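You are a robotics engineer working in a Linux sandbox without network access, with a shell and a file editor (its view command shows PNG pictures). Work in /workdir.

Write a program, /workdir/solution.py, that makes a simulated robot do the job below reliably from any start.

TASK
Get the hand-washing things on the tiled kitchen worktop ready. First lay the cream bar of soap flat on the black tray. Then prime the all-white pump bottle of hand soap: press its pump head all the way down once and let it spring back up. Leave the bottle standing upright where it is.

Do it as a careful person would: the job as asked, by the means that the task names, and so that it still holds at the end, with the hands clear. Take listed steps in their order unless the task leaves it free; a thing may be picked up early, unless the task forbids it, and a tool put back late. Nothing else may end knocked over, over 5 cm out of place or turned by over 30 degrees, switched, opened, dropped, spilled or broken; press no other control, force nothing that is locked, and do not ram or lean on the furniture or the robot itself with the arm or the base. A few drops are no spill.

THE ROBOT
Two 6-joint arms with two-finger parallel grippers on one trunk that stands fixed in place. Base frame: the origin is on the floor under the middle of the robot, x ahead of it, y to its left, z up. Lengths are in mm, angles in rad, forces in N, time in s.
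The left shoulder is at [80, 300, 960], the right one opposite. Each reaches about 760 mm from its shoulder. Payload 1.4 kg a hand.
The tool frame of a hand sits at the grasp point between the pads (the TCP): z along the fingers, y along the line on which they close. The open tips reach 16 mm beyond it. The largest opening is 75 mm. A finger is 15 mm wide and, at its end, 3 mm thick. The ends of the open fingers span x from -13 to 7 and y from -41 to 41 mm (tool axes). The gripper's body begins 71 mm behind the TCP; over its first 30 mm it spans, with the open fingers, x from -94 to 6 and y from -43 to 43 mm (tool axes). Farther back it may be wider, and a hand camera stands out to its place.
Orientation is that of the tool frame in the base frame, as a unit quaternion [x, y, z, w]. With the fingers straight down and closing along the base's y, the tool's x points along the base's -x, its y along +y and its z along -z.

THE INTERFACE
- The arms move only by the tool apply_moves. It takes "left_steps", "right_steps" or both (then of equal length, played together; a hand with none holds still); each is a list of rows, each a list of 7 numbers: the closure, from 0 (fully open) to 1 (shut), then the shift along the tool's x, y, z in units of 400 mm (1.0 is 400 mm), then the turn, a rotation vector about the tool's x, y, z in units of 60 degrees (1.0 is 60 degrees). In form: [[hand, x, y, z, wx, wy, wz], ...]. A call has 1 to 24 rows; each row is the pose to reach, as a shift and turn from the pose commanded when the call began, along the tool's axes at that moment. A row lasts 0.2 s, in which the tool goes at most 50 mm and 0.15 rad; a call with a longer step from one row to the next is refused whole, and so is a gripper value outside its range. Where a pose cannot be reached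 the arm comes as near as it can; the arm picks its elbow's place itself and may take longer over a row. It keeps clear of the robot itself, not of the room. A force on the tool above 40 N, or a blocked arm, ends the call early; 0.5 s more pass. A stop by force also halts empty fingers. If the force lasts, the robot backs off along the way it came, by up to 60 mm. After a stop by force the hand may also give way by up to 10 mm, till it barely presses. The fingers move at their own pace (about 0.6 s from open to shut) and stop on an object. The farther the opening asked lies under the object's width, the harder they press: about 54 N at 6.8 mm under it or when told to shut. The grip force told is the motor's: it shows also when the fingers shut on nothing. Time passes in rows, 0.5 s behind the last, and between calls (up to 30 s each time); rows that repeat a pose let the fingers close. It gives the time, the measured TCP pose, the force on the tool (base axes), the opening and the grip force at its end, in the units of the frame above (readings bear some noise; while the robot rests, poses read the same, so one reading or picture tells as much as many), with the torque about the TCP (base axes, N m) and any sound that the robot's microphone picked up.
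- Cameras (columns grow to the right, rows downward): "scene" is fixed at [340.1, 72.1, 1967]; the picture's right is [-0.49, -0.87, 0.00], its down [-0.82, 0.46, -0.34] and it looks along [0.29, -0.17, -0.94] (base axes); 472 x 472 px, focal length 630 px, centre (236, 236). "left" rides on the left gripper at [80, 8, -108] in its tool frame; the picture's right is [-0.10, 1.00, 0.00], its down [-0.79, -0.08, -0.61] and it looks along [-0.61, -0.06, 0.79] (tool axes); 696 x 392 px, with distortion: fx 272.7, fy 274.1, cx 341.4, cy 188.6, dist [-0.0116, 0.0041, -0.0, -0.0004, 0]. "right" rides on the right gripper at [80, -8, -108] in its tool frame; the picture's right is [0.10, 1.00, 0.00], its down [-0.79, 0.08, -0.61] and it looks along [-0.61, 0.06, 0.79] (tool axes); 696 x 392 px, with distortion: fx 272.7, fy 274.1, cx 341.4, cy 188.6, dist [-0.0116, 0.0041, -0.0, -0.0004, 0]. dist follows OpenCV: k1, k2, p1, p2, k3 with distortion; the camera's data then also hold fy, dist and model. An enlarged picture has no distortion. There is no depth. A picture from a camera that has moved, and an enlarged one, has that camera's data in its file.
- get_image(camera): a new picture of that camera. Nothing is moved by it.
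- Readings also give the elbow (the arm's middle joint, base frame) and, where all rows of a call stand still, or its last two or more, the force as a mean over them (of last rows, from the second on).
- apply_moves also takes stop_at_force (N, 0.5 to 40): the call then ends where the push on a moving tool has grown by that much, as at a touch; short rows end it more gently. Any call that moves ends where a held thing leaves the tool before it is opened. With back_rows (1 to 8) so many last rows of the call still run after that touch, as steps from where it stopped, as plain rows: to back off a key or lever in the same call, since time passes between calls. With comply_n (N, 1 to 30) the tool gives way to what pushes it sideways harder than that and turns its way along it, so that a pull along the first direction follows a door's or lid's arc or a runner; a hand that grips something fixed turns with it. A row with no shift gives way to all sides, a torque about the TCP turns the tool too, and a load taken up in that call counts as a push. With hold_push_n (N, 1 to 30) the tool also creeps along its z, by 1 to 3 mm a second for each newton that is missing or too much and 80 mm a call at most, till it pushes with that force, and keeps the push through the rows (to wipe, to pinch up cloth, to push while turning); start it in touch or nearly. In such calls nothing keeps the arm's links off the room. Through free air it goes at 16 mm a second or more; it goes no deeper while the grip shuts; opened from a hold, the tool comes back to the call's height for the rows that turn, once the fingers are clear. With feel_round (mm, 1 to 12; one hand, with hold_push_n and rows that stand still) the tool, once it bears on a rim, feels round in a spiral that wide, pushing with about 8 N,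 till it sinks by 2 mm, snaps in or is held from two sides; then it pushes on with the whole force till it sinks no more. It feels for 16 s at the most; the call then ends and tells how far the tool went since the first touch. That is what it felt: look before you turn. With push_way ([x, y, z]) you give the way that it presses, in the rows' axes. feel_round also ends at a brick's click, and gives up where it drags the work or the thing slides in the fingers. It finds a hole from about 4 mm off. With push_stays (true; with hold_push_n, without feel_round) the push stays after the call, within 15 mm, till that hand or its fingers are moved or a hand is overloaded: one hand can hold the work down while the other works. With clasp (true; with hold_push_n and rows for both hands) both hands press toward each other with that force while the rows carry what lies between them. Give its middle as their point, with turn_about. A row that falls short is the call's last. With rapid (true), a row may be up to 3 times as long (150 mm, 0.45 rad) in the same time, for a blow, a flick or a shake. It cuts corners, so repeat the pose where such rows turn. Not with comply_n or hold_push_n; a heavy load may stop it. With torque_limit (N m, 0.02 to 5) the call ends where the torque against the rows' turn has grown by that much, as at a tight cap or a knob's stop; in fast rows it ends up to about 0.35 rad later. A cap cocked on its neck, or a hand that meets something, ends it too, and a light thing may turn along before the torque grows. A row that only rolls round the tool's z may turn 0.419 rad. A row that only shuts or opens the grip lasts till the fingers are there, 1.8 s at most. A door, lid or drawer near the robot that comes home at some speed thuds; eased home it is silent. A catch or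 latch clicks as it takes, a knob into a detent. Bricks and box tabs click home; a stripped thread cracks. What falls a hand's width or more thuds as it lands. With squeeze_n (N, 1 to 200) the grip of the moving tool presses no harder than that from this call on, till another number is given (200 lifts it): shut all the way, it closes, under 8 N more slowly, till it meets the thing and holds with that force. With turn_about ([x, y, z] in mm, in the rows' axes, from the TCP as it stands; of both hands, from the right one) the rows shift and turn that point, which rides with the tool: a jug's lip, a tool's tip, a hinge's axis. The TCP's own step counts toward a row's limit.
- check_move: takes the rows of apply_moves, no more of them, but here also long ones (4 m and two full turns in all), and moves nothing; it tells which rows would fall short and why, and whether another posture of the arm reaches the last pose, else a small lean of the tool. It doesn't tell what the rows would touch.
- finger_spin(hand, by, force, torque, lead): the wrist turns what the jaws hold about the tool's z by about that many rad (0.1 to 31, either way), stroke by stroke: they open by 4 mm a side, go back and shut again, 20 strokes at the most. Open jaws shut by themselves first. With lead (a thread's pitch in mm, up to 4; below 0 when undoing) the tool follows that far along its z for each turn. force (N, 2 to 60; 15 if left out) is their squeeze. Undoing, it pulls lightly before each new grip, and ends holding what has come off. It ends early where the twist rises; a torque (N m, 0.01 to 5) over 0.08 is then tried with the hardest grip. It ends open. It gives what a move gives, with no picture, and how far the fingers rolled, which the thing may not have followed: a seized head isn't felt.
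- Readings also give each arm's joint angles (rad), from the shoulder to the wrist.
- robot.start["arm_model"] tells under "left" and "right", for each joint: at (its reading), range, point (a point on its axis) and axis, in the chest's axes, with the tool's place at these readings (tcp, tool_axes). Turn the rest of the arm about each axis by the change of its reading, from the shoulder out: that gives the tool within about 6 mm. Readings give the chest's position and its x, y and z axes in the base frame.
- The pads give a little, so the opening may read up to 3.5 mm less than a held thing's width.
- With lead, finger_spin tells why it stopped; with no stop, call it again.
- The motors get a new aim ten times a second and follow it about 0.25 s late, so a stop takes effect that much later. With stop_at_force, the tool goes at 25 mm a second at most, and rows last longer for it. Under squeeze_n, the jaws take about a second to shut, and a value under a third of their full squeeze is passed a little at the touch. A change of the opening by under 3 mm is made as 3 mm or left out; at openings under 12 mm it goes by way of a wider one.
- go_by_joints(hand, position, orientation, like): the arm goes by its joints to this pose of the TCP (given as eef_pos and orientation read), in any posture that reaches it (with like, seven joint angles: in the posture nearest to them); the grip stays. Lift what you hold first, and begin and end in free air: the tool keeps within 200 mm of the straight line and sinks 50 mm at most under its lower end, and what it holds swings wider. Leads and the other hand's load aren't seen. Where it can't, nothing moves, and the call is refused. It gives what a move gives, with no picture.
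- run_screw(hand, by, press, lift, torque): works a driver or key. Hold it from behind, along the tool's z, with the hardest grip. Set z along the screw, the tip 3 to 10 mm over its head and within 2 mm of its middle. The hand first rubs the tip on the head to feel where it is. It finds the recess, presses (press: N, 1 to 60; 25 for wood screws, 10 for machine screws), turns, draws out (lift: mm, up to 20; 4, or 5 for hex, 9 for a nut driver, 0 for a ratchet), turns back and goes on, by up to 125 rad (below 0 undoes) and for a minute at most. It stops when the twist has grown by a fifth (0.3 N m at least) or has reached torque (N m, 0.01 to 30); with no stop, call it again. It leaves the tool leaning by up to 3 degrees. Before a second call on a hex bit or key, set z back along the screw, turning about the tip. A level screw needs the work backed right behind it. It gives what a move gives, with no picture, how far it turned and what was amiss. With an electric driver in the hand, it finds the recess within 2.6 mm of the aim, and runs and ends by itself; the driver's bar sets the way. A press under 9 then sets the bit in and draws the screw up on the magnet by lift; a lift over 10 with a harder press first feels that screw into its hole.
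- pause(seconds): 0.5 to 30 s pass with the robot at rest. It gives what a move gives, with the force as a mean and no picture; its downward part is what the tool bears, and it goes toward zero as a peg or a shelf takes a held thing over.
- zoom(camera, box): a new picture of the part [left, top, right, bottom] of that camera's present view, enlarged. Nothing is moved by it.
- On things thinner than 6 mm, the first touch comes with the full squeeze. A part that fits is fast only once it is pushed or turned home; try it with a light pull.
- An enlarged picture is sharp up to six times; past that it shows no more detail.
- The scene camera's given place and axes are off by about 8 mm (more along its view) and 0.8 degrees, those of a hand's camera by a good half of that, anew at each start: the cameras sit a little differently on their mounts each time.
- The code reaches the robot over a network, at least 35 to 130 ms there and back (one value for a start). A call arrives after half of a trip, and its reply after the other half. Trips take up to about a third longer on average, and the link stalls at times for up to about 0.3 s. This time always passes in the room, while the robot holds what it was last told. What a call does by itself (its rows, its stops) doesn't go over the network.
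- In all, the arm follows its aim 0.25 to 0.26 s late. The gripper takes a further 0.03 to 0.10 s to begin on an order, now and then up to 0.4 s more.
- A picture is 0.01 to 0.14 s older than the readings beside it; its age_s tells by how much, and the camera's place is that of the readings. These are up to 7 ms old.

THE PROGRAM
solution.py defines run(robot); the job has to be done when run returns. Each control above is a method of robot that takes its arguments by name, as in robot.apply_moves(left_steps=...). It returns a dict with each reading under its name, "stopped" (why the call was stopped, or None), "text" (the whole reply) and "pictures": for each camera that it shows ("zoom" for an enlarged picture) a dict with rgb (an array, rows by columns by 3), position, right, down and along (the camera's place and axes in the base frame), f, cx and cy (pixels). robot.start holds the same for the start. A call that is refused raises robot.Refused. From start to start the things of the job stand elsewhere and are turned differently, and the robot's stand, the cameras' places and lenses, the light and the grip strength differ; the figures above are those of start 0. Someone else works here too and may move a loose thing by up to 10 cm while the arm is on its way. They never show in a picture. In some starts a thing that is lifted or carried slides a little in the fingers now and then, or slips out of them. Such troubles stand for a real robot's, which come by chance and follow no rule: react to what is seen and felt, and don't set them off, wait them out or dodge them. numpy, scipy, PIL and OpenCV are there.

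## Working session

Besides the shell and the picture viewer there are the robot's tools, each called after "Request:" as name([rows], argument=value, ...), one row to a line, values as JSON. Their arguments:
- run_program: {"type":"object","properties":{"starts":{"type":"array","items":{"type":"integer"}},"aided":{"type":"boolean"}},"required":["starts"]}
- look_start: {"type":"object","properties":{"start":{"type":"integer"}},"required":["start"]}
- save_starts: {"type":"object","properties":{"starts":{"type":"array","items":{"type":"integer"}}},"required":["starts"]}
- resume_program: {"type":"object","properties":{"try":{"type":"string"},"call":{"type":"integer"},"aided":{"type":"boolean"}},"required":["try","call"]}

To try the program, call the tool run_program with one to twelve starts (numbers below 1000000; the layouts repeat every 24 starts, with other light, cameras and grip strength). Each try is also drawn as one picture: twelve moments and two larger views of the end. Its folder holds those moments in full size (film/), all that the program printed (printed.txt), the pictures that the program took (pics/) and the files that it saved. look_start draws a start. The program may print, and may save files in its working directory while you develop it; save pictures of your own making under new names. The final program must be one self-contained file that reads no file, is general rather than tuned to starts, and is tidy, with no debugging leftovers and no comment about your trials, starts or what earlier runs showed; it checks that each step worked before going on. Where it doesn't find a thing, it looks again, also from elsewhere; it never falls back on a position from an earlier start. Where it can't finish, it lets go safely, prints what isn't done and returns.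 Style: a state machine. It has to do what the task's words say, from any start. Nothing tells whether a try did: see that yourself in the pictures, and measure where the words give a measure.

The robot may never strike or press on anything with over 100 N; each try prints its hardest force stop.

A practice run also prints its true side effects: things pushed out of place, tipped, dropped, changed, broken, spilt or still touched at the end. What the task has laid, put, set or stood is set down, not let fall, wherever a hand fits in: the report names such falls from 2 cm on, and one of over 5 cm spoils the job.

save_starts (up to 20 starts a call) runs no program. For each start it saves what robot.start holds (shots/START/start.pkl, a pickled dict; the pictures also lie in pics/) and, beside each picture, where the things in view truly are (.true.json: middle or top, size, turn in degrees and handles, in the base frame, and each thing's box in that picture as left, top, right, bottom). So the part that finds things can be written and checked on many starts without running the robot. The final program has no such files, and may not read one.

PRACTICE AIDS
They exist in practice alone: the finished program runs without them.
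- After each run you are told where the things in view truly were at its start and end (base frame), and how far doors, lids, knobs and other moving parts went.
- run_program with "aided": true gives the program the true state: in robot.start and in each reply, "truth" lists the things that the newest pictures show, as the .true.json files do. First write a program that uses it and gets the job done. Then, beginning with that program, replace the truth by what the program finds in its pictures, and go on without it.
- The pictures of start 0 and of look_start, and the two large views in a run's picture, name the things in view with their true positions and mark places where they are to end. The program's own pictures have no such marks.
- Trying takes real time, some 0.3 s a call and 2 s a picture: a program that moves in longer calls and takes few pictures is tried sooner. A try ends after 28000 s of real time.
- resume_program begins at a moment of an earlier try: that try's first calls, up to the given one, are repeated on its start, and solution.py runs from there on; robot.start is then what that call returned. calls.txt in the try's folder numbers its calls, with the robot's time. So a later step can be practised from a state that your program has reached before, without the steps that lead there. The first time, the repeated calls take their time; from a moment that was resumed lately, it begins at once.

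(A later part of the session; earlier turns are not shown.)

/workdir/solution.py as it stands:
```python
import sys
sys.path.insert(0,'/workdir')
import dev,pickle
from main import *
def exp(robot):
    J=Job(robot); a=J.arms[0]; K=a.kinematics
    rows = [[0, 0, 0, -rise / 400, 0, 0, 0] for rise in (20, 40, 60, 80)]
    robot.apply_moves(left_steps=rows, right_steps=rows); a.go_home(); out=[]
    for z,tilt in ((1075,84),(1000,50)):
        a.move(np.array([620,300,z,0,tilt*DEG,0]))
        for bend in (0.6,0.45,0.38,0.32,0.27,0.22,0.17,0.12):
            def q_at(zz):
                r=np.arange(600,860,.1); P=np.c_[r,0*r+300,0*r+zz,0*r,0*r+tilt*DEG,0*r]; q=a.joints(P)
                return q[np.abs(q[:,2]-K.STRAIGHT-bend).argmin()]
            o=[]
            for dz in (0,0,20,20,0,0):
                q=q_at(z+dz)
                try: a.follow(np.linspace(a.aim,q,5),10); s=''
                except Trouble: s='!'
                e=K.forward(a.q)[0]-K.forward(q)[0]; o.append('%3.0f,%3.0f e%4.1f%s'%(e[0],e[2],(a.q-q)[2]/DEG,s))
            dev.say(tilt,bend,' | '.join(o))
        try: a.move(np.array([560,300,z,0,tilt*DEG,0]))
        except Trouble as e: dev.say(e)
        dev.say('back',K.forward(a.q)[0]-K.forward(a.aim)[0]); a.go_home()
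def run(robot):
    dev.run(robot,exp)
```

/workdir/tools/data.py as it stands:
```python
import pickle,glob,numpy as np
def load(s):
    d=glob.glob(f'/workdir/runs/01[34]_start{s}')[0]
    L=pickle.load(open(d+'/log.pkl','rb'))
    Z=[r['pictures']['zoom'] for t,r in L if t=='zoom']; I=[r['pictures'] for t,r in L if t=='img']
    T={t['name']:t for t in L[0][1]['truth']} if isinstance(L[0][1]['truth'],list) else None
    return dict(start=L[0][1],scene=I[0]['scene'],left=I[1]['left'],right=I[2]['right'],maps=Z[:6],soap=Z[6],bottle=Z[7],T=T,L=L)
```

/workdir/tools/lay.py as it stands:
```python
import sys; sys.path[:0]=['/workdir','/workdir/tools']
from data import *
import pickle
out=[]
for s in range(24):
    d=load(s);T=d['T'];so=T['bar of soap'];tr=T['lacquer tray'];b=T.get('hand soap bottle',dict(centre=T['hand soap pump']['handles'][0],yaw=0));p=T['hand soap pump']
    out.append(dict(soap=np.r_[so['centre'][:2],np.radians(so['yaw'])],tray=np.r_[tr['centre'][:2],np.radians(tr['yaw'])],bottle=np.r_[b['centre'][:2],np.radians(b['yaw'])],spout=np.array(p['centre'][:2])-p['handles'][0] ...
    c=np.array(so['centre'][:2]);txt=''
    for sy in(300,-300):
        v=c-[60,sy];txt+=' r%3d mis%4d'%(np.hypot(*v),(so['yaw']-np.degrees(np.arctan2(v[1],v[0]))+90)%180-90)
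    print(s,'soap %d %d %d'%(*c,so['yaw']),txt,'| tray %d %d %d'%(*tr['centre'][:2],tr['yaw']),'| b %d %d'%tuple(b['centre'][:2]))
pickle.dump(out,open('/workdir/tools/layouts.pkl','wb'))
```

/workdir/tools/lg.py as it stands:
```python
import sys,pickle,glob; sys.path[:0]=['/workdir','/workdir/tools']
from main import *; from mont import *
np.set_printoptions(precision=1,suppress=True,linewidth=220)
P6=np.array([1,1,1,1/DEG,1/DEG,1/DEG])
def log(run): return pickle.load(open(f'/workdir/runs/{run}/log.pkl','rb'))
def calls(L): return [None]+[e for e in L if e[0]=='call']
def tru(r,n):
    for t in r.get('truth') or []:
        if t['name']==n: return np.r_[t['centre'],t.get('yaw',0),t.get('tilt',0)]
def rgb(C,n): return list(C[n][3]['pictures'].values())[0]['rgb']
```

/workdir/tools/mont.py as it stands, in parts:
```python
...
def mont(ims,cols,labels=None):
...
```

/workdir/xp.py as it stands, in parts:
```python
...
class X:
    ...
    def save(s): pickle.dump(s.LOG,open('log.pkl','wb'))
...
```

```bash
cd /workdir && for r in 008_start0 009_start0 010_start0 011_start0 012_start0; do echo "=== $r"; sed -n 4,40p runs/$r/solution.py | cut -c1-200 | head -24; cut -c1-260 runs/$r/trace.txt | head -42; done
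```

```text
=== 008_start0
def run(robot):
    x=X(robot); h='right'
    pump=np.array([727.8,-136.7,1057])+[20,-15,-24]
    x.shift(h,[0,0,100],cl=1)
    az=azim(h,pump); R=pose(az,72); u=np.array([np.cos(np.radians(az)),np.sin(np.radians(az)),0])
    x.go(h,pump-u*150+[0,0,50],R)
    x.move(h,pump-u*12+[0,0,45],R)
    x.move(h,pump-u*12+[0,0,20],R); x.img(h)
    for k in range(22):
        r=x.shift(h,[0,0,-8],hold=2); x.img(h); say('   pump',truth(x.last,'hand soap pump')['now'],truth(x.last,'hand soap bottle')['tilt'],r[h+'_torque'],r[h+'_joint angles'])
        if r['stopped'] or r[h+'_force'][2]>33: break
    x.shift(h,[0,0,8*k+40],step=12); x.img(h)
    x.move(h,pump-u*12+[0,0,35],R);x.move(h,pump-u*12+[0,0,15],R); x.img(h)
    for k in range(5):
        r=x.shift(h,[0,0,0],hold=9,hold_push_n=22,push_way=(x.pose(h)[1].T@[0,0,-1]).tolist()); x.img(h); say('   pump',truth(x.last,'hand soap pump')['now'],truth(x.last,'hand soap bottle')['tilt'],r
    x.shift(h,[0,0,120],step=12); x.img(h)
    x.save()
move None 1.4 [398.1, -302.2, 982.3] tilt 0.4 F [-3.9, 0.3, -3.4]  op 0.0 []
go None 2.6 [603.5, -184.4, 1081.3] tilt 71.9 F [7.4, 1.7, 2.0]  op 0.0 []
move None 4.2 [732.1, -153.4, 1078.4] tilt 71.7 F [-7.2, -2.2, -3.4]  op 0.0 []
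move None 5.0 [736.4, -153.6, 1069.1] tilt 74.1 F [7.2, 1.8, 3.0]  op 0.0 []
move None 6.2 [734.5, -154.3, 1053.8] tilt 72.8 F [-3.7, -0.3, 0.3] [-0.99, -0.06, 0.89] op 0.0 []
   pump -0.0 0 [-0.09, 0.03, 0.02] [0.213, 0.885, 0.0, 0.766, 0.22, 1.574, 0.003]
move None 7.4 [735.1, -153.9, 1049.1] tilt 73.2 F [0.8, 0.4, 1.7] [2.12, 0.42, 2.55] op 0.0 []
   pump -0.0 0 [-0.05, 0.04, -0.02] [0.215, 0.88, 0.0, 0.801, 0.183, 1.574, 0.003]
move None 8.7 [735.9, -153.0, 1043.0] tilt 73.5 F [-0.9, -0.3, 2.8] [1.58, 0.21, 2.25] op 0.0 []
   pump -0.0 0 [-0.04, 0.03, -0.01] [0.215, 0.874, 0.0, 0.841, 0.143, 1.574, 0.003]
move None 9.9 [737.5, -152.9, 1042.0] tilt 74.8 F [0.7, 0.4, 2.0] [2.55, 0.67, 2.82] op 0.0 []
   pump -0.0 0 [-0.02, 0.03, 0.03] [0.215, 0.867, 0.0, 0.876, 0.091, 1.574, 0.003]
move None 11.1 [739.1, -152.8, 1040.5] tilt 76.2 F [3.1, 0.6, 2.2] [4.79, 1.01, 3.56] op 0.0 []
   pump 0.3 0 [-0.03, 0.02, -0.02] [0.215, 0.86, 0.0, 0.916, 0.037, 1.574, 0.003]
move None 12.3 [740.8, -152.8, 1039.4] tilt 77.4 F [2.4, 1.0, 3.3] [3.52, 0.76, 3.74] op 0.0 []
   pump 0.7 0 [-0.03, -0.02, -0.01] [0.213, 0.855, 0.0, 0.948, -0.012, 1.574, 0.003]
move None 13.6 [741.9, -153.2, 1038.4] tilt 78.2 F [0.9, 0.2, 3.4] [0.3, 0.16, 3.78] op 0.0 []
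   pump 1.1 0 [-0.07, 0.02, -0.04] [0.213, 0.853, 0.0, 0.969, -0.044, 1.574, 0.003]
move None 14.8 [742.6, -152.9, 1037.1] tilt 79.4 F [2.0, 1.1, 3.8] [2.67, 0.75, 4.88] op 0.0 []
   pump 1.5 0 [-0.04, 0.01, 0.01] [0.213, 0.85, 0.0, 1.002, -0.094, 1.574, 0.003]
move None 16.0 [743.8, -152.5, 1035.6] tilt 80.9 F [3.5, 1.5, 4.3] [5.06, 1.1, 5.28] op 0.0 []
   pump 2.2 0 [-0.06, -0.04, -0.04] [0.213, 0.845, 0.0, 1.038, -0.154, 1.574, 0.003]
move stopped in row 3 (right hand): the arm was blocked (hand on something outside); the commanded pose is now the measured one 17.8 [745.9, -152.4, 1040.8] tilt 83.2 F [1.5, -0.5, -0.1] [2.36, 0.81, 5.0] op 0.0 []
   pump -0.0 0 [0.02, -0.12, -0.03] [0.213, 0.843, 0.0, 1.058, -0.211, 1.576, 0.003]
move stopped in row 10 (right hand): the arm was blocked; the commanded pose is now the measured one 20.9 [746.0, -152.6, 1112.3] tilt 78.5 F [5.9, 1.4, -0.3]  op 0.0 ['right hand out of reach, approached as far as the arm canrow 10 (row 10: the arm is stretch
move None 21.9 [736.4, -153.3, 1099.0] tilt 76.0 F [-13.3, -3.0, -5.8]  op 0.0 []
move None 22.9 [732.8, -153.8, 1059.6] tilt 73.4 F [-13.7, -3.3, -4.1]  op 0.0 []
move None 25.5 [736.3, -153.4, 1014.0] tilt 75.1 F [-0.5, -0.4, 4.1] [-1.41, -0.28, 2.69] op 0.0 []
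   pump -0.0 2 [0.02, 0.02, -0.05] [0.213, 0.853, 0.0, 1.019, -0.045, 1.569, 0.002]
['clock: 25.5', "right joints allow a turn about the tool's z of: [1.92, -1.92]", 'stops so far: 2']
move stopped in row 10 (right hand): the arm was blocked (hand on something outside); the commanded pose is now the measured one 28.6 [746.3, -151.0, 1014.1] tilt 85.4 F [1.6, 0.0, -0.2] [-0.14, 0.0, 6.74] op 0.0 []
   pump -0.0 5 [0.03, -0.11, -0.01] [0.213, 0.86, 0.0, 1.168, -0.377, 1.571, 0.003]
['clock: 28.6', "right joints allow a turn about the tool's z of: [1.92, -1.92]", 'stops so far: 3', 'stopped in row 10 (right hand): the arm was blocked (hand on something outside); the commanded pose is now the measured one']
move stopped in row 10 (right hand): the arm was blocked (hand on something outside); the commanded pose is now the measured one 31.8 [750.7, -150.8, 1011.1] tilt 93.0 F [0.9, 0.1, -0.1] [0.17, 0.19, 4.72] op 0.0 []
   pump -0.0 5 [-0.02, -0.09, -0.04] [0.213, 0.895, 0.0, 1.248, -0.627, 1.573, 0.003]
['clock: 31.8', "right joints allow a turn about the tool's z of: [1.92, -1.92]", 'stops so far: 4', 'stopped in row 10 (right hand): the arm was blocked (hand on something outside); the commanded pose is now the measured one']
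move stopped in row 10 (right hand): the arm was blocked (hand on something outside); the commanded pose is now the measured one 34.9 [753.4, -150.0, 1010.2] tilt 101.2 F [1.7, 1.1, -0.5] [-0.48, -0.19, 4.47] op 0.0 []
   pump -0.0 5 [-0.02, -0.05, 0.01] [0.213, 0.958, 0.0, 1.283, -0.866, 1.573, 0.003]
['clock: 34.9', "right joints allow a turn about the tool's z of: [1.92, -1.92]", 'stops so far: 5', 'stopped in row 10 (right hand): the arm was blocked (hand on something outside); the commanded pose is now the measured one']
move stopped in row 10 (right hand): the arm was blocked (hand on something outside); the commanded pose is now the measured one 38.0 [751.7, -149.5, 1009.1] tilt 109.6 F [1.1, 0.6, -0.9] [-2.49, -0.29, 4.48] op 0.0 []
   pump -0.0 4 [0.05, -0.12, -0.03] [0.215, 1.037, 0.0, 1.288, -1.096, 1.569, 0.003]
['clock: 38.0', "right joints allow a turn about the tool's z of: [1.92, -1.92]", 'stops so far: 6', 'stopped in row 10 (right hand): the arm was blocked (hand on something outside); the commanded pose is now the measured one']
=== 009_start0
def run(robot):
    x=X(robot); h='right'
    pump=np.array([727.8,-136.7,1057])+[20,-15,-24]
    x.shift(h,[0,0,100],cl=1)
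    az=azim(h,pump); R=pose(az,82); u=np.array([np.cos(np.radians(az)),np.sin(np.radians(az)),0])
    x.go(h,pump-u*150+[0,0,50],R)
    x.move(h,pump-u*4+[0,0,45],R)
    x.move(h,pump-u*4+[0,0,25],R,step=5,hold=2)
    x.move(h,pump-u*4+[0,0,5],R,step=5,hold=2); x.img(h)
    F=list(np.linspace(0,18,13)[1:])+[18]*3+list(np.linspace(18,0,9)[1:])
    r=x.up('press',robot.apply_moves(right_steps=pressrows(x,h,F,drop=np.minimum(13,np.array(F)))),h); say(extra(r)); x.img(h)
    x.shift(h,[0,0,40],step=12); x.img(h); x.zoomat(pump,120)
    x.save()
move None 1.4 [398.1, -302.6, 982.2] tilt 0.5 F [-4.1, 0.4, -3.2]  op 0.0 []
go None 2.7 [603.0, -183.4, 1081.4] tilt 81.6 F [6.5, 1.0, 1.4]  op 0.0 []
move None 4.3 [739.8, -152.9, 1084.7] tilt 82.3 F [-8.7, -2.4, -2.8]  op 0.0 []
move None 6.5 [744.9, -153.0, 1062.8] tilt 82.7 F [-0.1, 0.6, 1.1] [-1.24, 0.11, 1.42] op 0.0 []
move None 8.4 [745.2, -152.7, 1039.5] tilt 82.2 F [0.6, 0.5, 2.0] [1.91, 0.38, 2.38] op 0.0 []
press None 13.8 [747.7, -151.9, 1038.6] tilt 83.5 F [3.8, 0.9, -1.4]  op 0.0 []
[]
move None 15.2 [747.5, -151.8, 1055.1] tilt 80.4 F [-0.9, -0.4, -2.7]  op 0.0 []
=== 010_start0
def run(robot):
    x=X(robot); h='right'
    pump=np.array([727.8,-136.7,1057])+[20,-15,-24]
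    x.shift(h,[0,0,100],cl=1)
    az=azim(h,pump); R=pose(az,82); u=np.array([np.cos(np.radians(az)),np.sin(np.radians(az)),0])
    x.go(h,pump-u*150+[0,0,50],R)
    x.move(h,pump-u*4+[0,0,45],R)
    def seat():
        x.go(h,pump-u*4+[0,0,35],R)
        x.move(h,pump-u*4+[0,0,5],R,step=5,hold=2)
    def rep(r):
        say(extra(r)); x.img(h); say('   pump',truth(x.last,'hand soap pump')['now'],truth(x.last,'hand soap bottle'))
    F=list(np.linspace(0,18,13)[1:])+[18]*6
    seat(); rep(x.up('T1',robot.apply_moves(right_steps=pressrows(x,h,F,drop=np.minimum(13,np.array(F)))),h))
    seat(); rep(x.up('T2',robot.apply_moves(right_steps=pressrows(x,h,F,drop=np.minimum(13,np.array(F))),stop_at_force=12),h))
    F=list(np.linspace(0,18,21)[1:])
    seat(); rep(x.up('T4',robot.apply_moves(right_steps=pressrows(x,h,F,drop=np.minimum(13,np.array(F)))),h))
    seat(); row=pressrows(x,h,[14],drop=[13])[0]; p0,R0=x.pose(h)
    try: rep(x.go(h,p0+R0@np.array(row[1:4])*400,R0@Rot.from_rotvec(np.array(row[4:])*np.pi/3).as_matrix()))
    except robot.Refused as e: say(e)
    rep(x.up('pause',robot.pause(seconds=1),h))
    x.save()
move None 1.4 [398.1, -302.6, 982.2] tilt 0.5 F [-4.1, 0.4, -3.2]  op 0.0 []
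go None 2.7 [603.0, -183.4, 1081.4] tilt 81.6 F [6.5, 1.0, 1.4]  op 0.0 []
move None 4.3 [739.8, -152.9, 1084.7] tilt 82.3 F [-8.7, -2.4, -2.8]  op 0.0 []
go None 5.1 [742.7, -153.9, 1074.3] tilt 82.1 F [1.8, 0.6, 2.3]  op 0.0 []
move None 7.7 [743.8, -152.9, 1042.4] tilt 82.6 F [0.6, -0.4, 1.4] [0.95, 0.04, 1.81] op 0.0 []
T1 stopped in row 18 (right hand): the arm was blocked (hand on something outside); the commanded pose is now the measured one 12.3 [748.8, -151.1, 1041.8] tilt 86.5 F [-10.5, -2.7, 0.7] [-2.63, -1.02, 18.04] op 0.0 []
['stopped in row 18 (right hand): the arm was blocked (hand on something outside); the commanded pose is now the measured one']
   pump 1.0 {'name': 'hand soap bottle', 'centre': [732.0, -154.0, 957.0], 'size': [50.0, 50.0, 144.0], 'yaw': -4.0, 'tilt': 0, 'foot_top_z': [885.0, 1029.0]}
go None 13.3 [745.3, -153.1, 1046.0] tilt 79.9 F [-4.7, -0.8, -4.6]  op 0.0 []
move None 14.7 [743.6, -152.0, 1053.2] tilt 83.5 F [6.8, 2.0, 1.4] [9.04, 1.79, 1.12] op 0.0 []
T2 stopped in row 8 (right hand): the force on the tool changed by as much as was asked; the commanded pose now lies on the row's line, as far along as the tool got 22.4 [742.8, -152.7, 1037.4] tilt 82.8 F [-0.5, 0.6, 1.4]  op 0.0 []
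["stopped in row 8 (right hand): the force on the tool changed by as much as was asked; the commanded pose now lies on the row's line, as far along as the tool got"]
   pump 0.6 {'name': 'hand soap bottle', 'centre': [732.0, -154.0, 957.0], 'size': [50.0, 50.0, 144.0], 'yaw': -4.0, 'tilt': 0, 'foot_top_z': [885.0, 1029.0]}
go None 23.3 [745.7, -153.1, 1062.7] tilt 81.8 F [11.7, 2.5, 1.8]  op 0.0 []
move None 25.3 [743.3, -152.8, 1044.2] tilt 82.0 F [2.4, -0.1, 1.6] [3.29, 0.82, 1.58] op 0.0 []
T4 stopped in row 20 (right hand): the arm was blocked (hand on something outside); the commanded pose is now the measured one 30.7 [746.6, -152.1, 1043.3] tilt 85.4 F [-3.7, -1.6, 0.7]  op 0.0 []
['stopped in row 20 (right hand): the arm was blocked (hand on something outside); the commanded pose is now the measured one']
   pump -0.0 {'name': 'hand soap bottle', 'centre': [732.0, -154.0, 957.0], 'size': [50.0, 50.0, 144.0], 'yaw': -4.0, 'tilt': 0, 'foot_top_z': [885.0, 1029.0]}
go None 31.6 [744.7, -152.2, 1051.6] tilt 80.3 F [-6.5, -1.5, -3.6]  op 0.0 []
move None 33.2 [744.7, -152.0, 1047.3] tilt 82.8 F [6.2, 1.2, 1.0] [8.36, 1.41, 0.99] op 0.0 []
go None 34.1 [740.3, -152.8, 1023.8] tilt 80.1 F [0.5, 0.2, 12.6]  op 0.0 []
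[]
   pump 9.2 {'name': 'hand soap bottle', 'centre': [732.0, -154.0, 957.0], 'size': [50.0, 50.0, 144.0], 'yaw': -4.0, 'tilt': 0, 'foot_top_z': [885.0, 1029.0]}
pause None 35.7 [741.5, -152.9, 1022.8] tilt 80.4 F [-3.4, -1.4, 13.7] [-3.89, -0.82, 13.2] op 0.0 []
[]
   pump 9.4 {'name': 'hand soap bottle', 'centre': [733.0, -153.0, 957.0], 'size': [50.0, 50.0, 144.0], 'yaw': -4.0, 'tilt': 0, 'foot_top_z': [885.0, 1029.0]}
=== 011_start0
def run(robot):
    x=X(robot); h='right'
    pump=np.array([727.8,-136.7,1057])+[20,-15,-24]
    x.shift(h,[0,0,100],cl=1)
    az=azim(h,pump); R=pose(az,82); u=np.array([np.cos(np.radians(az)),np.sin(np.radians(az)),0])
    x.go(h,pump-u*150+[0,0,50],R)
    x.move(h,pump-u*4+[0,0,45],R)
    def seat():
        x.move(h,pump-u*4+[0,0,45],R,step=10,hold=2)
        x.move(h,pump-u*4+[0,0,25],R,step=10,hold=2)
        x.move(h,pump-u*4+[0,0,3],R,step=5,hold=2)
    def rep(r):
        say(extra(r)); x.img(h); say('   pump',truth(x.last,'hand soap pump')['now'],truth(x.last,'hand soap bottle')['tilt'])
    F=list(np.linspace(0,18,13)[1:])+[18]*6
    seat(); way=(x.pose(h)[1].T@[0,0,-1]).tolist()
    rep(x.up('T1',robot.apply_moves(right_steps=pressrows(x,h,F,drop=np.minimum(13,np.array(F))),hold_push_n=18,push_way=way,push_stays=True),h))
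    rep(x.up('pause',robot.pause(seconds=1),h))
    seat()
    rep(x.up('T2',robot.apply_moves(right_steps=[[1,0,0,0,0,0,0]]*15,hold_push_n=18,push_way=way,push_stays=True),h))
    rep(x.up('pause',robot.pause(seconds=2),h))
    F=list(np.linspace(0,30,19)[1:])
    seat(); rows=pressrows(x,h,F,drop=np.minimum(13,np.array(F)))
    back=[[1,*(np.array(rows[-1][1:4])-np.array(way)*k*10/400).tolist(),*rows[-1][4:]] for k in(1,2,3)]
    rep(x.up('T3',robot.apply_moves(right_steps=rows+back,stop_at_force=25,back_rows=3),h))
move None 1.4 [398.1, -302.2, 982.3] tilt 0.4 F [-3.9, 0.3, -3.4]  op 0.0 []
go None 2.8 [602.9, -183.1, 1080.3] tilt 81.7 F [7.7, 1.2, 0.3]  op 0.0 []
move None 4.3 [739.9, -152.7, 1083.8] tilt 81.8 F [-6.5, -1.8, -2.2]  op 0.0 []
move None 5.5 [743.0, -152.7, 1083.4] tilt 82.7 F [0.2, 0.6, 1.2] [0.79, 0.4, 2.24] op 0.0 []
move None 7.0 [745.1, -153.4, 1061.0] tilt 82.5 F [-0.4, 0.4, 1.9] [0.74, 0.32, 2.35] op 0.0 []
move None 9.2 [745.1, -152.4, 1038.5] tilt 82.3 F [-0.8, -0.9, 1.7] [-0.85, -0.19, 2.03] op 0.0 []
T1 stopped in row 14 (right hand): the arm was blocked (hand on something outside); the commanded pose is now the measured one 12.5 [746.7, -152.1, 1031.1] tilt 92.1 F [-17.9, -3.0, 0.4] [-5.19, -1.28, 20.49] op 0.0 []
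['stopped in row 14 (right hand): the arm was blocked (hand on something outside); the commanded pose is now the measured one']
   pump 1.7 4
pause None 14.2 [754.0, -151.0, 1035.4] tilt 91.9 F [0.7, 0.4, 0.3] [-0.1, 0.19, 0.29] op 0.0 []
[]
   pump 1.6 5
move None 16.2 [743.8, -152.8, 1044.9] tilt 75.6 F [-0.2, 0.0, -0.3] [-4.57, -0.94, -2.22] op 0.0 []
move None 17.5 [743.0, -153.0, 1044.1] tilt 80.1 F [0.3, 0.4, -2.6] [3.06, 0.82, -1.54] op 0.0 []
move None 18.9 [745.5, -151.8, 1050.0] tilt 83.6 F [5.3, 1.6, 1.5] [7.62, 1.75, 1.71] op 0.0 []
T2 stopped in row 15 (right hand): the arm was blocked (hand on something outside); the commanded pose is now the measured one 23.0 [752.4, -151.5, 1040.6] tilt 93.7 F [1.3, -0.3, -0.3] [0.78, 0.12, 4.39] op 0.0 []
['stopped in row 15 (right hand): the arm was blocked (hand on something outside); the commanded pose is now the measured one']
   pump -0.0 0
pause None 25.6 [752.3, -151.4, 1040.0] tilt 93.6 F [1.2, 0.3, -0.1] [0.8, 0.19, -0.3] op 0.0 []
[]
   pump -0.0 0
move None 27.4 [748.2, -152.2, 1059.5] tilt 80.1 F [4.8, 0.8, -0.6] [0.31, 0.28, -1.48] op 0.0 []
move None 28.6 [742.6, -153.3, 1061.7] tilt 81.7 F [2.3, 0.7, 0.0] [6.23, 1.22, 0.3] op 0.0 []
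move None 30.7 [741.6, -152.7, 1048.7] tilt 83.0 F [2.0, -0.1, 1.4] [0.31, -0.24, 1.4] op 0.0 []
T3 stopped in row 15 (right hand): the arm was blocked (hand on something outside); the commanded pose is now the measured one 44.8 [740.7, -149.5, 1033.0] tilt 85.2 F [-12.0, -3.4, 1.1]  op 0.0 []
['stopped in row 15 (right hand): the arm was blocked (hand on something outside); the commanded pose is now the measured one']
   pump 0.0 4
move None 46.8 [735.5, -153.8, 1024.2] tilt 71.0 F [-3.3, -1.1, -1.5] [-7.89, -1.72, -3.57] op 0.0 []
move None 48.5 [751.3, -150.9, 1076.0] tilt 85.5 F [6.8, 0.9, 0.8] [8.24, 2.0, 1.19] op 0.0 []
move None 51.3 [744.4, -153.7, 1042.9] tilt 83.0 F [4.0, 2.0, 1.1] [4.75, 1.61, 0.6] op 0.0 []
move None 52.3 [743.9, -153.0, 1077.9] tilt 81.6 F [7.6, 1.9, 0.2]  op 0.0 []
move None 53.8 [622.9, -179.2, 1081.3] tilt 81.8 F [2.2, 0.8, -0.6]  op 0.0 []
=== 012_start0
def run(robot):
    x=X(robot); h='right'
    x.shift(h,[0,0,100],cl=1)
    def rep(r):
        say(extra(r)); x.img(h); say('   pump',truth(x.last,'hand soap pump')['now'],truth(x.last,'hand soap bottle'))
    for t,off in((82,[20,-15,-24]),(66,[13,-16,-19])):
        pump=np.array([727.8,-136.7,1057])+off
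        az=azim(h,pump); R=pose(az,t); u=np.array([np.cos(np.radians(az)),np.sin(np.radians(az)),0])
        b=0 if t>70 else 12
        x.go(h,pump-u*150+[0,0,50],R)
        x.move(h,pump-u*b+[0,0,30],R,step=15,hold=2)
        x.move(h,pump-u*b+[0,0,3],R,step=5,hold=2); x.img(h)
        F=[3,6,9,12,15,18]+list(range(19,37))
        rows=pressrows(x,h,F,drop=np.minimum(13,np.array(F)))
        r=x.up('A',robot.apply_moves(right_steps=rows),h); rep(r)
        for f,w in zip(F,rows): say(f,np.linalg.norm(w[1:4])*400,np.linalg.norm(w[4:])*np.pi/3) if f>20 else 0
        x.shift(h,[0,0,40]); x.shift(h,-u*120)
    x.go(h,[400,-300,1000],pose(0,30))
    h='left'; x.shift(h,[0,0,100],cl=1)
    for F in(3.5,8,14):
        x.img('scene'); c=np.array(truth(x.last,'bar of soap')['centre'])+[-9,7,16]
        az=azim(h,c); R=pose(az,47); tip=np.array([4,0,16.]); u=np.array([np.cos(np.radians(az)),np.sin(np.radians(az)),0])
        x.go(h,c+[0,0,50]-R@tip,R); x.move(h,c+[0,0,25]-R@tip,R,hold=2); x.move(h,c+[0,0,7]-R@tip,R,step=5,hold=2); x.img(h)
        it=[(u*0,F*k/5) for k in range(1,6)]+[(-u*k*3.,F) for k in range(1,13)]+[(-u*36,F*k/5) for k in (5,4,3,2,1,0)]
move None 1.4 [398.1, -302.2, 982.3] tilt 0.4 F [-3.9, 0.3, -3.4]  op 0.0 []
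go None 2.8 [602.9, -183.1, 1080.3] tilt 81.7 F [7.7, 1.2, 0.3]  op 0.0 []
move None 5.7 [746.2, -152.7, 1076.5] tilt 83.1 F [0.5, -0.4, 1.2] [-5.22, -1.08, -0.42] op 0.0 []
move None 8.5 [745.6, -152.2, 1038.8] tilt 82.3 F [-0.7, -0.3, 1.6] [0.44, -0.24, 2.37] op 0.0 []
A stopped in row 11 (right hand): the arm was blocked (hand on something outside); the commanded pose is now the measured one 11.3 [752.3, -149.7, 1032.3] tilt 85.9 F [-4.6, -1.6, 2.4]  op 0.0 []
['stopped in row 11 (right hand): the arm was blocked (hand on something outside); the commanded pose is now the measured one']
   pump 2.1 {'name': 'hand soap bottle', 'centre': [739.0, -153.0, 959.0], 'size': [50.0, 50.0, 144.0], 'yaw': -4.0, 'tilt': 5, 'foot_top_z': [885.0, 1033.0]}
21 299.63057454815555 0.8228400108360286
22 311.83330583313926 0.8620230695173353
23 323.8671075998446 0.9012061281984519
24 335.72754813692956 0.9403891868793756
25 347.4102751654105 0.9795722455601025
26 358.9110180221339 1.0187553042406299
27 370.2255898409073 1.0579383629209538
28 381.3498897291018 1.097121421601071
29 392.279904938302 1.136304480280979
30 403.0117130281383 1.1754875389606734
31 413.54148402286125 1.2146705976401517
32 423.865482560572 1.2538536563194091
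33 433.98007003528784 1.2930367149984427
34 443.8817067322753 1.3322197736772494
35 453.56695395727826 1.3714028323558238
36 463.032476160482 1.4105858910341647
move None 12.3 [750.0, -149.5, 1040.5] tilt 79.7 F [-5.9, -1.2, -3.2]  op 0.0 []
move None 13.7 [630.7, -175.5, 1038.0] tilt 78.4 F [4.2, 0.9, 0.8]  op 0.0 []
go None 14.7 [595.7, -182.9, 1080.9] tilt 65.7 F [4.9, 0.9, 0.5]  op 0.0 []
move stopped in row 11 (right hand): the arm was blocked; the commanded pose is now the measured one 17.7 [713.6, -158.1, 1050.9] tilt 62.6 F [8.1, 1.8, 1.0]  op 0.0 ['right hand out of reach, approached as far as the arm canrow 10 (row 10: the arm is stretche
move stopped in row 6 (right hand): the arm was blocked; the commanded pose is now the measured one 20.0 [731.4, -153.9, 1081.0] tilt 70.8 F [5.4, 1.5, 1.7] [0.3, 0.12, 1.13] op 0.0 []
A stopped in row 24 (right hand): the arm was blocked (hand on something outside); the commanded pose is now the measured one 25.9 [653.1, -171.2, 881.1] tilt 35.3 F [0.6, -0.3, 0.1]  op 0.0 []
['stopped in row 24 (right hand): the arm was blocked (hand on something outside); the commanded pose is now the measured one']
   pump -0.0 {'name': 'hand soap bottle', 'centre': [730.0, -154.0, 957.0], 'size': [50.0, 50.0, 144.0], 'yaw': -4.0, 'tilt': 0, 'foot_top_z': [885.0, 1029.0]}
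21 263.2748721606561 0.764576000046295
22 273.683692064552 0.8009631823263185
23 283.92762407293867 0.8373503646208017
24 294.00349975582736 0.8737375469288544
25 303.90821946400376 0.9101247292495773
26 313.63875381857287 0.9465119115820619
27 323.19214521517495 0.9828990939253907
28 332.5655093397605 1.0192862762786328
29 341.75603669393416 1.0556734586408487
30 350.76099412872003 1.092060641011086
31 359.5777263862048 1.1284478233883808
```

```bash
cd /workdir && tail -n 28 runs/012_start0/trace.txt | cut -c1-260; python tools/lay.py
```

```text
34 384.87322047899903 1.2376093705527644
35 392.9121116786141 1.2739965529483752
36 400.75072431226965 1.3103837353460162
move None 26.9 [642.2, -173.4, 908.7] tilt 32.1 F [2.5, 1.1, 0.5]  op 0.0 ["right hand out of reach, approached as far as the arm canrow 2 (row 2: the arm can't take that pose from this posture; short by 6.0 mm and 0.0 rad)"]
move None 28.4 [525.1, -197.1, 916.2] tilt 33.9 F [0.9, -0.6, 0.2]  op 0.0 []
go None 29.5 [403.0, -300.2, 1005.2] tilt 31.8 F [-2.0, 1.5, 0.3]  op 0.0 []
move None 30.9 [396.9, 299.6, 988.5] tilt 0.6 F [-4.0, 0.0, -2.1]  op 0.0 []
go None 32.0 [634.4, 81.3, 975.0] tilt 47.3 F [-8.5, 1.8, -2.3]  op 0.0 []
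move None 33.2 [637.6, 87.0, 945.6] tilt 46.7 F [-5.5, 1.6, -1.4] [-3.54, 0.75, -0.32] op 0.0 []
move None 34.9 [639.7, 86.0, 928.4] tilt 47.2 F [6.5, -2.4, 2.4] [7.67, -3.14, 2.56] op 0.0 []
B None 40.2 [607.5, 97.9, 927.8] tilt 47.7 F [-5.4, 2.5, -1.9]  op 0.0 []
3.5 {'name': 'bar of soap', 'centre': [644.0, 79.0, 892.0], 'size': [75.0, 48.0, 24.0], 'yaw': -56.0, 'tilt': 0, 'foot_top_z': [880.0, 904.0]}
move None 41.3 [602.8, 99.5, 974.9] tilt 45.8 F [-5.4, 2.3, -3.7]  op 0.0 []
go None 42.4 [452.0, 248.1, 1001.2] tilt 30.3 F [-0.5, 0.4, -0.2]  op 0.0 []
go None 43.7 [624.6, 91.3, 971.9] tilt 46.8 F [-7.6, 2.8, -3.2]  op 0.0 []
move None 44.8 [625.8, 90.1, 944.0] tilt 46.7 F [5.2, -1.8, 1.2] [6.33, -2.34, 1.38] op 0.0 []
move None 46.6 [627.1, 88.6, 931.9] tilt 47.5 F [3.9, -1.5, 1.9] [3.59, -1.39, 1.61] op 0.0 []
B None 51.9 [599.7, 99.1, 928.1] tilt 47.9 F [-0.4, 0.1, -1.1]  op 0.0 []
8 {'name': 'bar of soap', 'centre': [628.0, 85.0, 892.0], 'size': [75.0, 48.0, 24.0], 'yaw': -55.0, 'tilt': 0, 'foot_top_z': [880.0, 904.0]}
move None 53.1 [596.8, 101.0, 976.9] tilt 46.7 F [-5.3, 2.4, -3.9]  op 0.0 []
go None 54.2 [452.6, 249.9, 1002.2] tilt 30.5 F [2.3, -0.8, 1.1]  op 0.0 []
go None 55.3 [610.0, 97.4, 974.7] tilt 47.2 F [-9.4, 3.1, -2.1]  op 0.0 []
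move None 56.5 [610.7, 93.6, 954.3] tilt 47.3 F [-0.1, 0.7, 2.2] [0.19, -0.75, 1.72] op 0.0 []
move None 58.7 [610.9, 94.6, 927.3] tilt 47.1 F [-5.2, 1.7, 0.5] [-5.21, 1.88, 0.4] op 0.0 []
B None 63.9 [583.1, 104.5, 927.2] tilt 48.4 F [-3.5, 1.1, -0.8]  op 0.0 []
14 {'name': 'bar of soap', 'centre': [628.0, 85.0, 892.0], 'size': [75.0, 48.0, 24.0], 'yaw': -55.0, 'tilt': 0, 'foot_top_z': [880.0, 904.0]}
move None 65.0 [578.3, 106.6, 968.0] tilt 45.2 F [-5.0, 2.1, -3.3]  op 0.0 []
go None 66.0 [451.6, 249.4, 1001.2] tilt 30.4 F [4.6, -1.6, 2.3]  op 0.0 []
0 soap 654 75 -56  r635 mis -35 r702 mis -88 | tray 729 -204 86 | b 732 -154
1 soap 548 132 -11  r516 mis   7 r651 mis -52 | tray 726 -115 -106 | b 712 -163
2 soap 627 86 -134  r606 mis  66 r685 mis  11 | tray 636 -260 -77 | b 647 -309
3 soap 633 73 159  r616 mis   0 r683 mis -54 | tray 655 -214 -99 | b 647 -263
4 soap 648 49 23  r639 mis  46 r683 mis  -7 | tray 637 -198 -61 | b 662 -242
5 soap 551 111 147  r526 mis -11 r640 mis -72 | tray 652 -134 30 | b 695 -109
6 soap 663 4 -63  r671 mis -36 r675 mis -89 | tray 630 -183 175 | b 580 -178
7 soap 662 118 -5  r628 mis  11 r732 mis -39 | tray 701 -107 -91 | b 700 -157
8 soap 769 171 -94  r720 mis -83 r851 mis  52 | tray 623 -199 -55 | b 652 -240
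9 soap 769 -13 -118  r775 mis  85 r764 mis  39 | tray 644 -248 88 | b 645 -198
10 soap 688 63 122  r671 mis -37 r725 mis -88 | tray 672 -284 111 | b 654 -237
11 soap 679 39 127  r671 mis -30 r705 mis -81 | tray 636 -213 -6 | b 686 -219
12 soap 632 170 79  r586 mis -88 r740 mis  39 | tray 685 -177 114 | b 665 -131
13 soap 658 71 37  r640 mis  57 r703 mis   5 | tray 687 -121 -180 | b 637 -121
14 soap 765 109 -111  r730 mis  84 r815 mis  38 | tray 699 -100 -10 | b 748 -108
15 soap 587 75 114  r573 mis -42 r646 mis  78 | tray 742 -166 110 | b 725 -119
16 soap 623 64 139  r610 mis -18 r670 mis -73 | tray 739 -241 87 | b 742 -191
17 soap 576 88 91  r557 mis -66 r645 mis  54 | tray 783 -122 -117 | b 760 -166
18 soap 627 -74 -48  r679 mis -14 r610 mis -69 | tray 653 -277 -177 | b 603 -280
19 soap 681 184 -147  r631 mis  43 r787 mis  -4 | tray 659 -89 153 | b 615 -67
20 soap 691 161 72  r646 mis  84 r781 mis  35 | tray 709 -28 12 | b 758 -18
21 soap 626 120 -63  r593 mis -45 r704 mis  80 | tray 633 -220 -155 | b 588 -241
22 soap 688 101 -12  r658 mis   5 r745 mis -44 | tray 794 -136 -77 | b 806 -185
23 soap 635 108 -119  r606 mis  79 r705 mis  25 | tray 670 -145 8 | b 720 -138
```

```bash
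cd /workdir && cat > /tmp/a.py <<'E'
import sys; sys.path.insert(0,'/workdir/tools')
from lg import *
L=log('015_start0'); C=calls(L)
P=[e for e in L if e[0]=='pic' and 100<e[5]<135]
for e in P: print(e[5],e[6]*P6)
print([ (c[1],list(c[3].get('pictures',{}))) for c in C[104:112]])
save('/workdir/view/a.png',mont([rgb(C,e[5]) for e in P[:2]],2))
E
python /tmp/a.py
```

```text
109 [ 674.8 -163.1 1078.4   12.5   84.    -0.2]
112 [ 718.9 -154.8 1087.1   12.4   83.8    0. ]
128 [ 675.4 -163.9 1083.2   12.5   84.4   -0. ]
132 [ 719.  -155.2 1084.7   12.1   83.7    0. ]
[('apply_moves', []), ('apply_moves', []), ('apply_moves', []), ('apply_moves', []), ('apply_moves', []), ('get_image', ['right']), ('apply_moves', []), ('apply_moves', [])]
```

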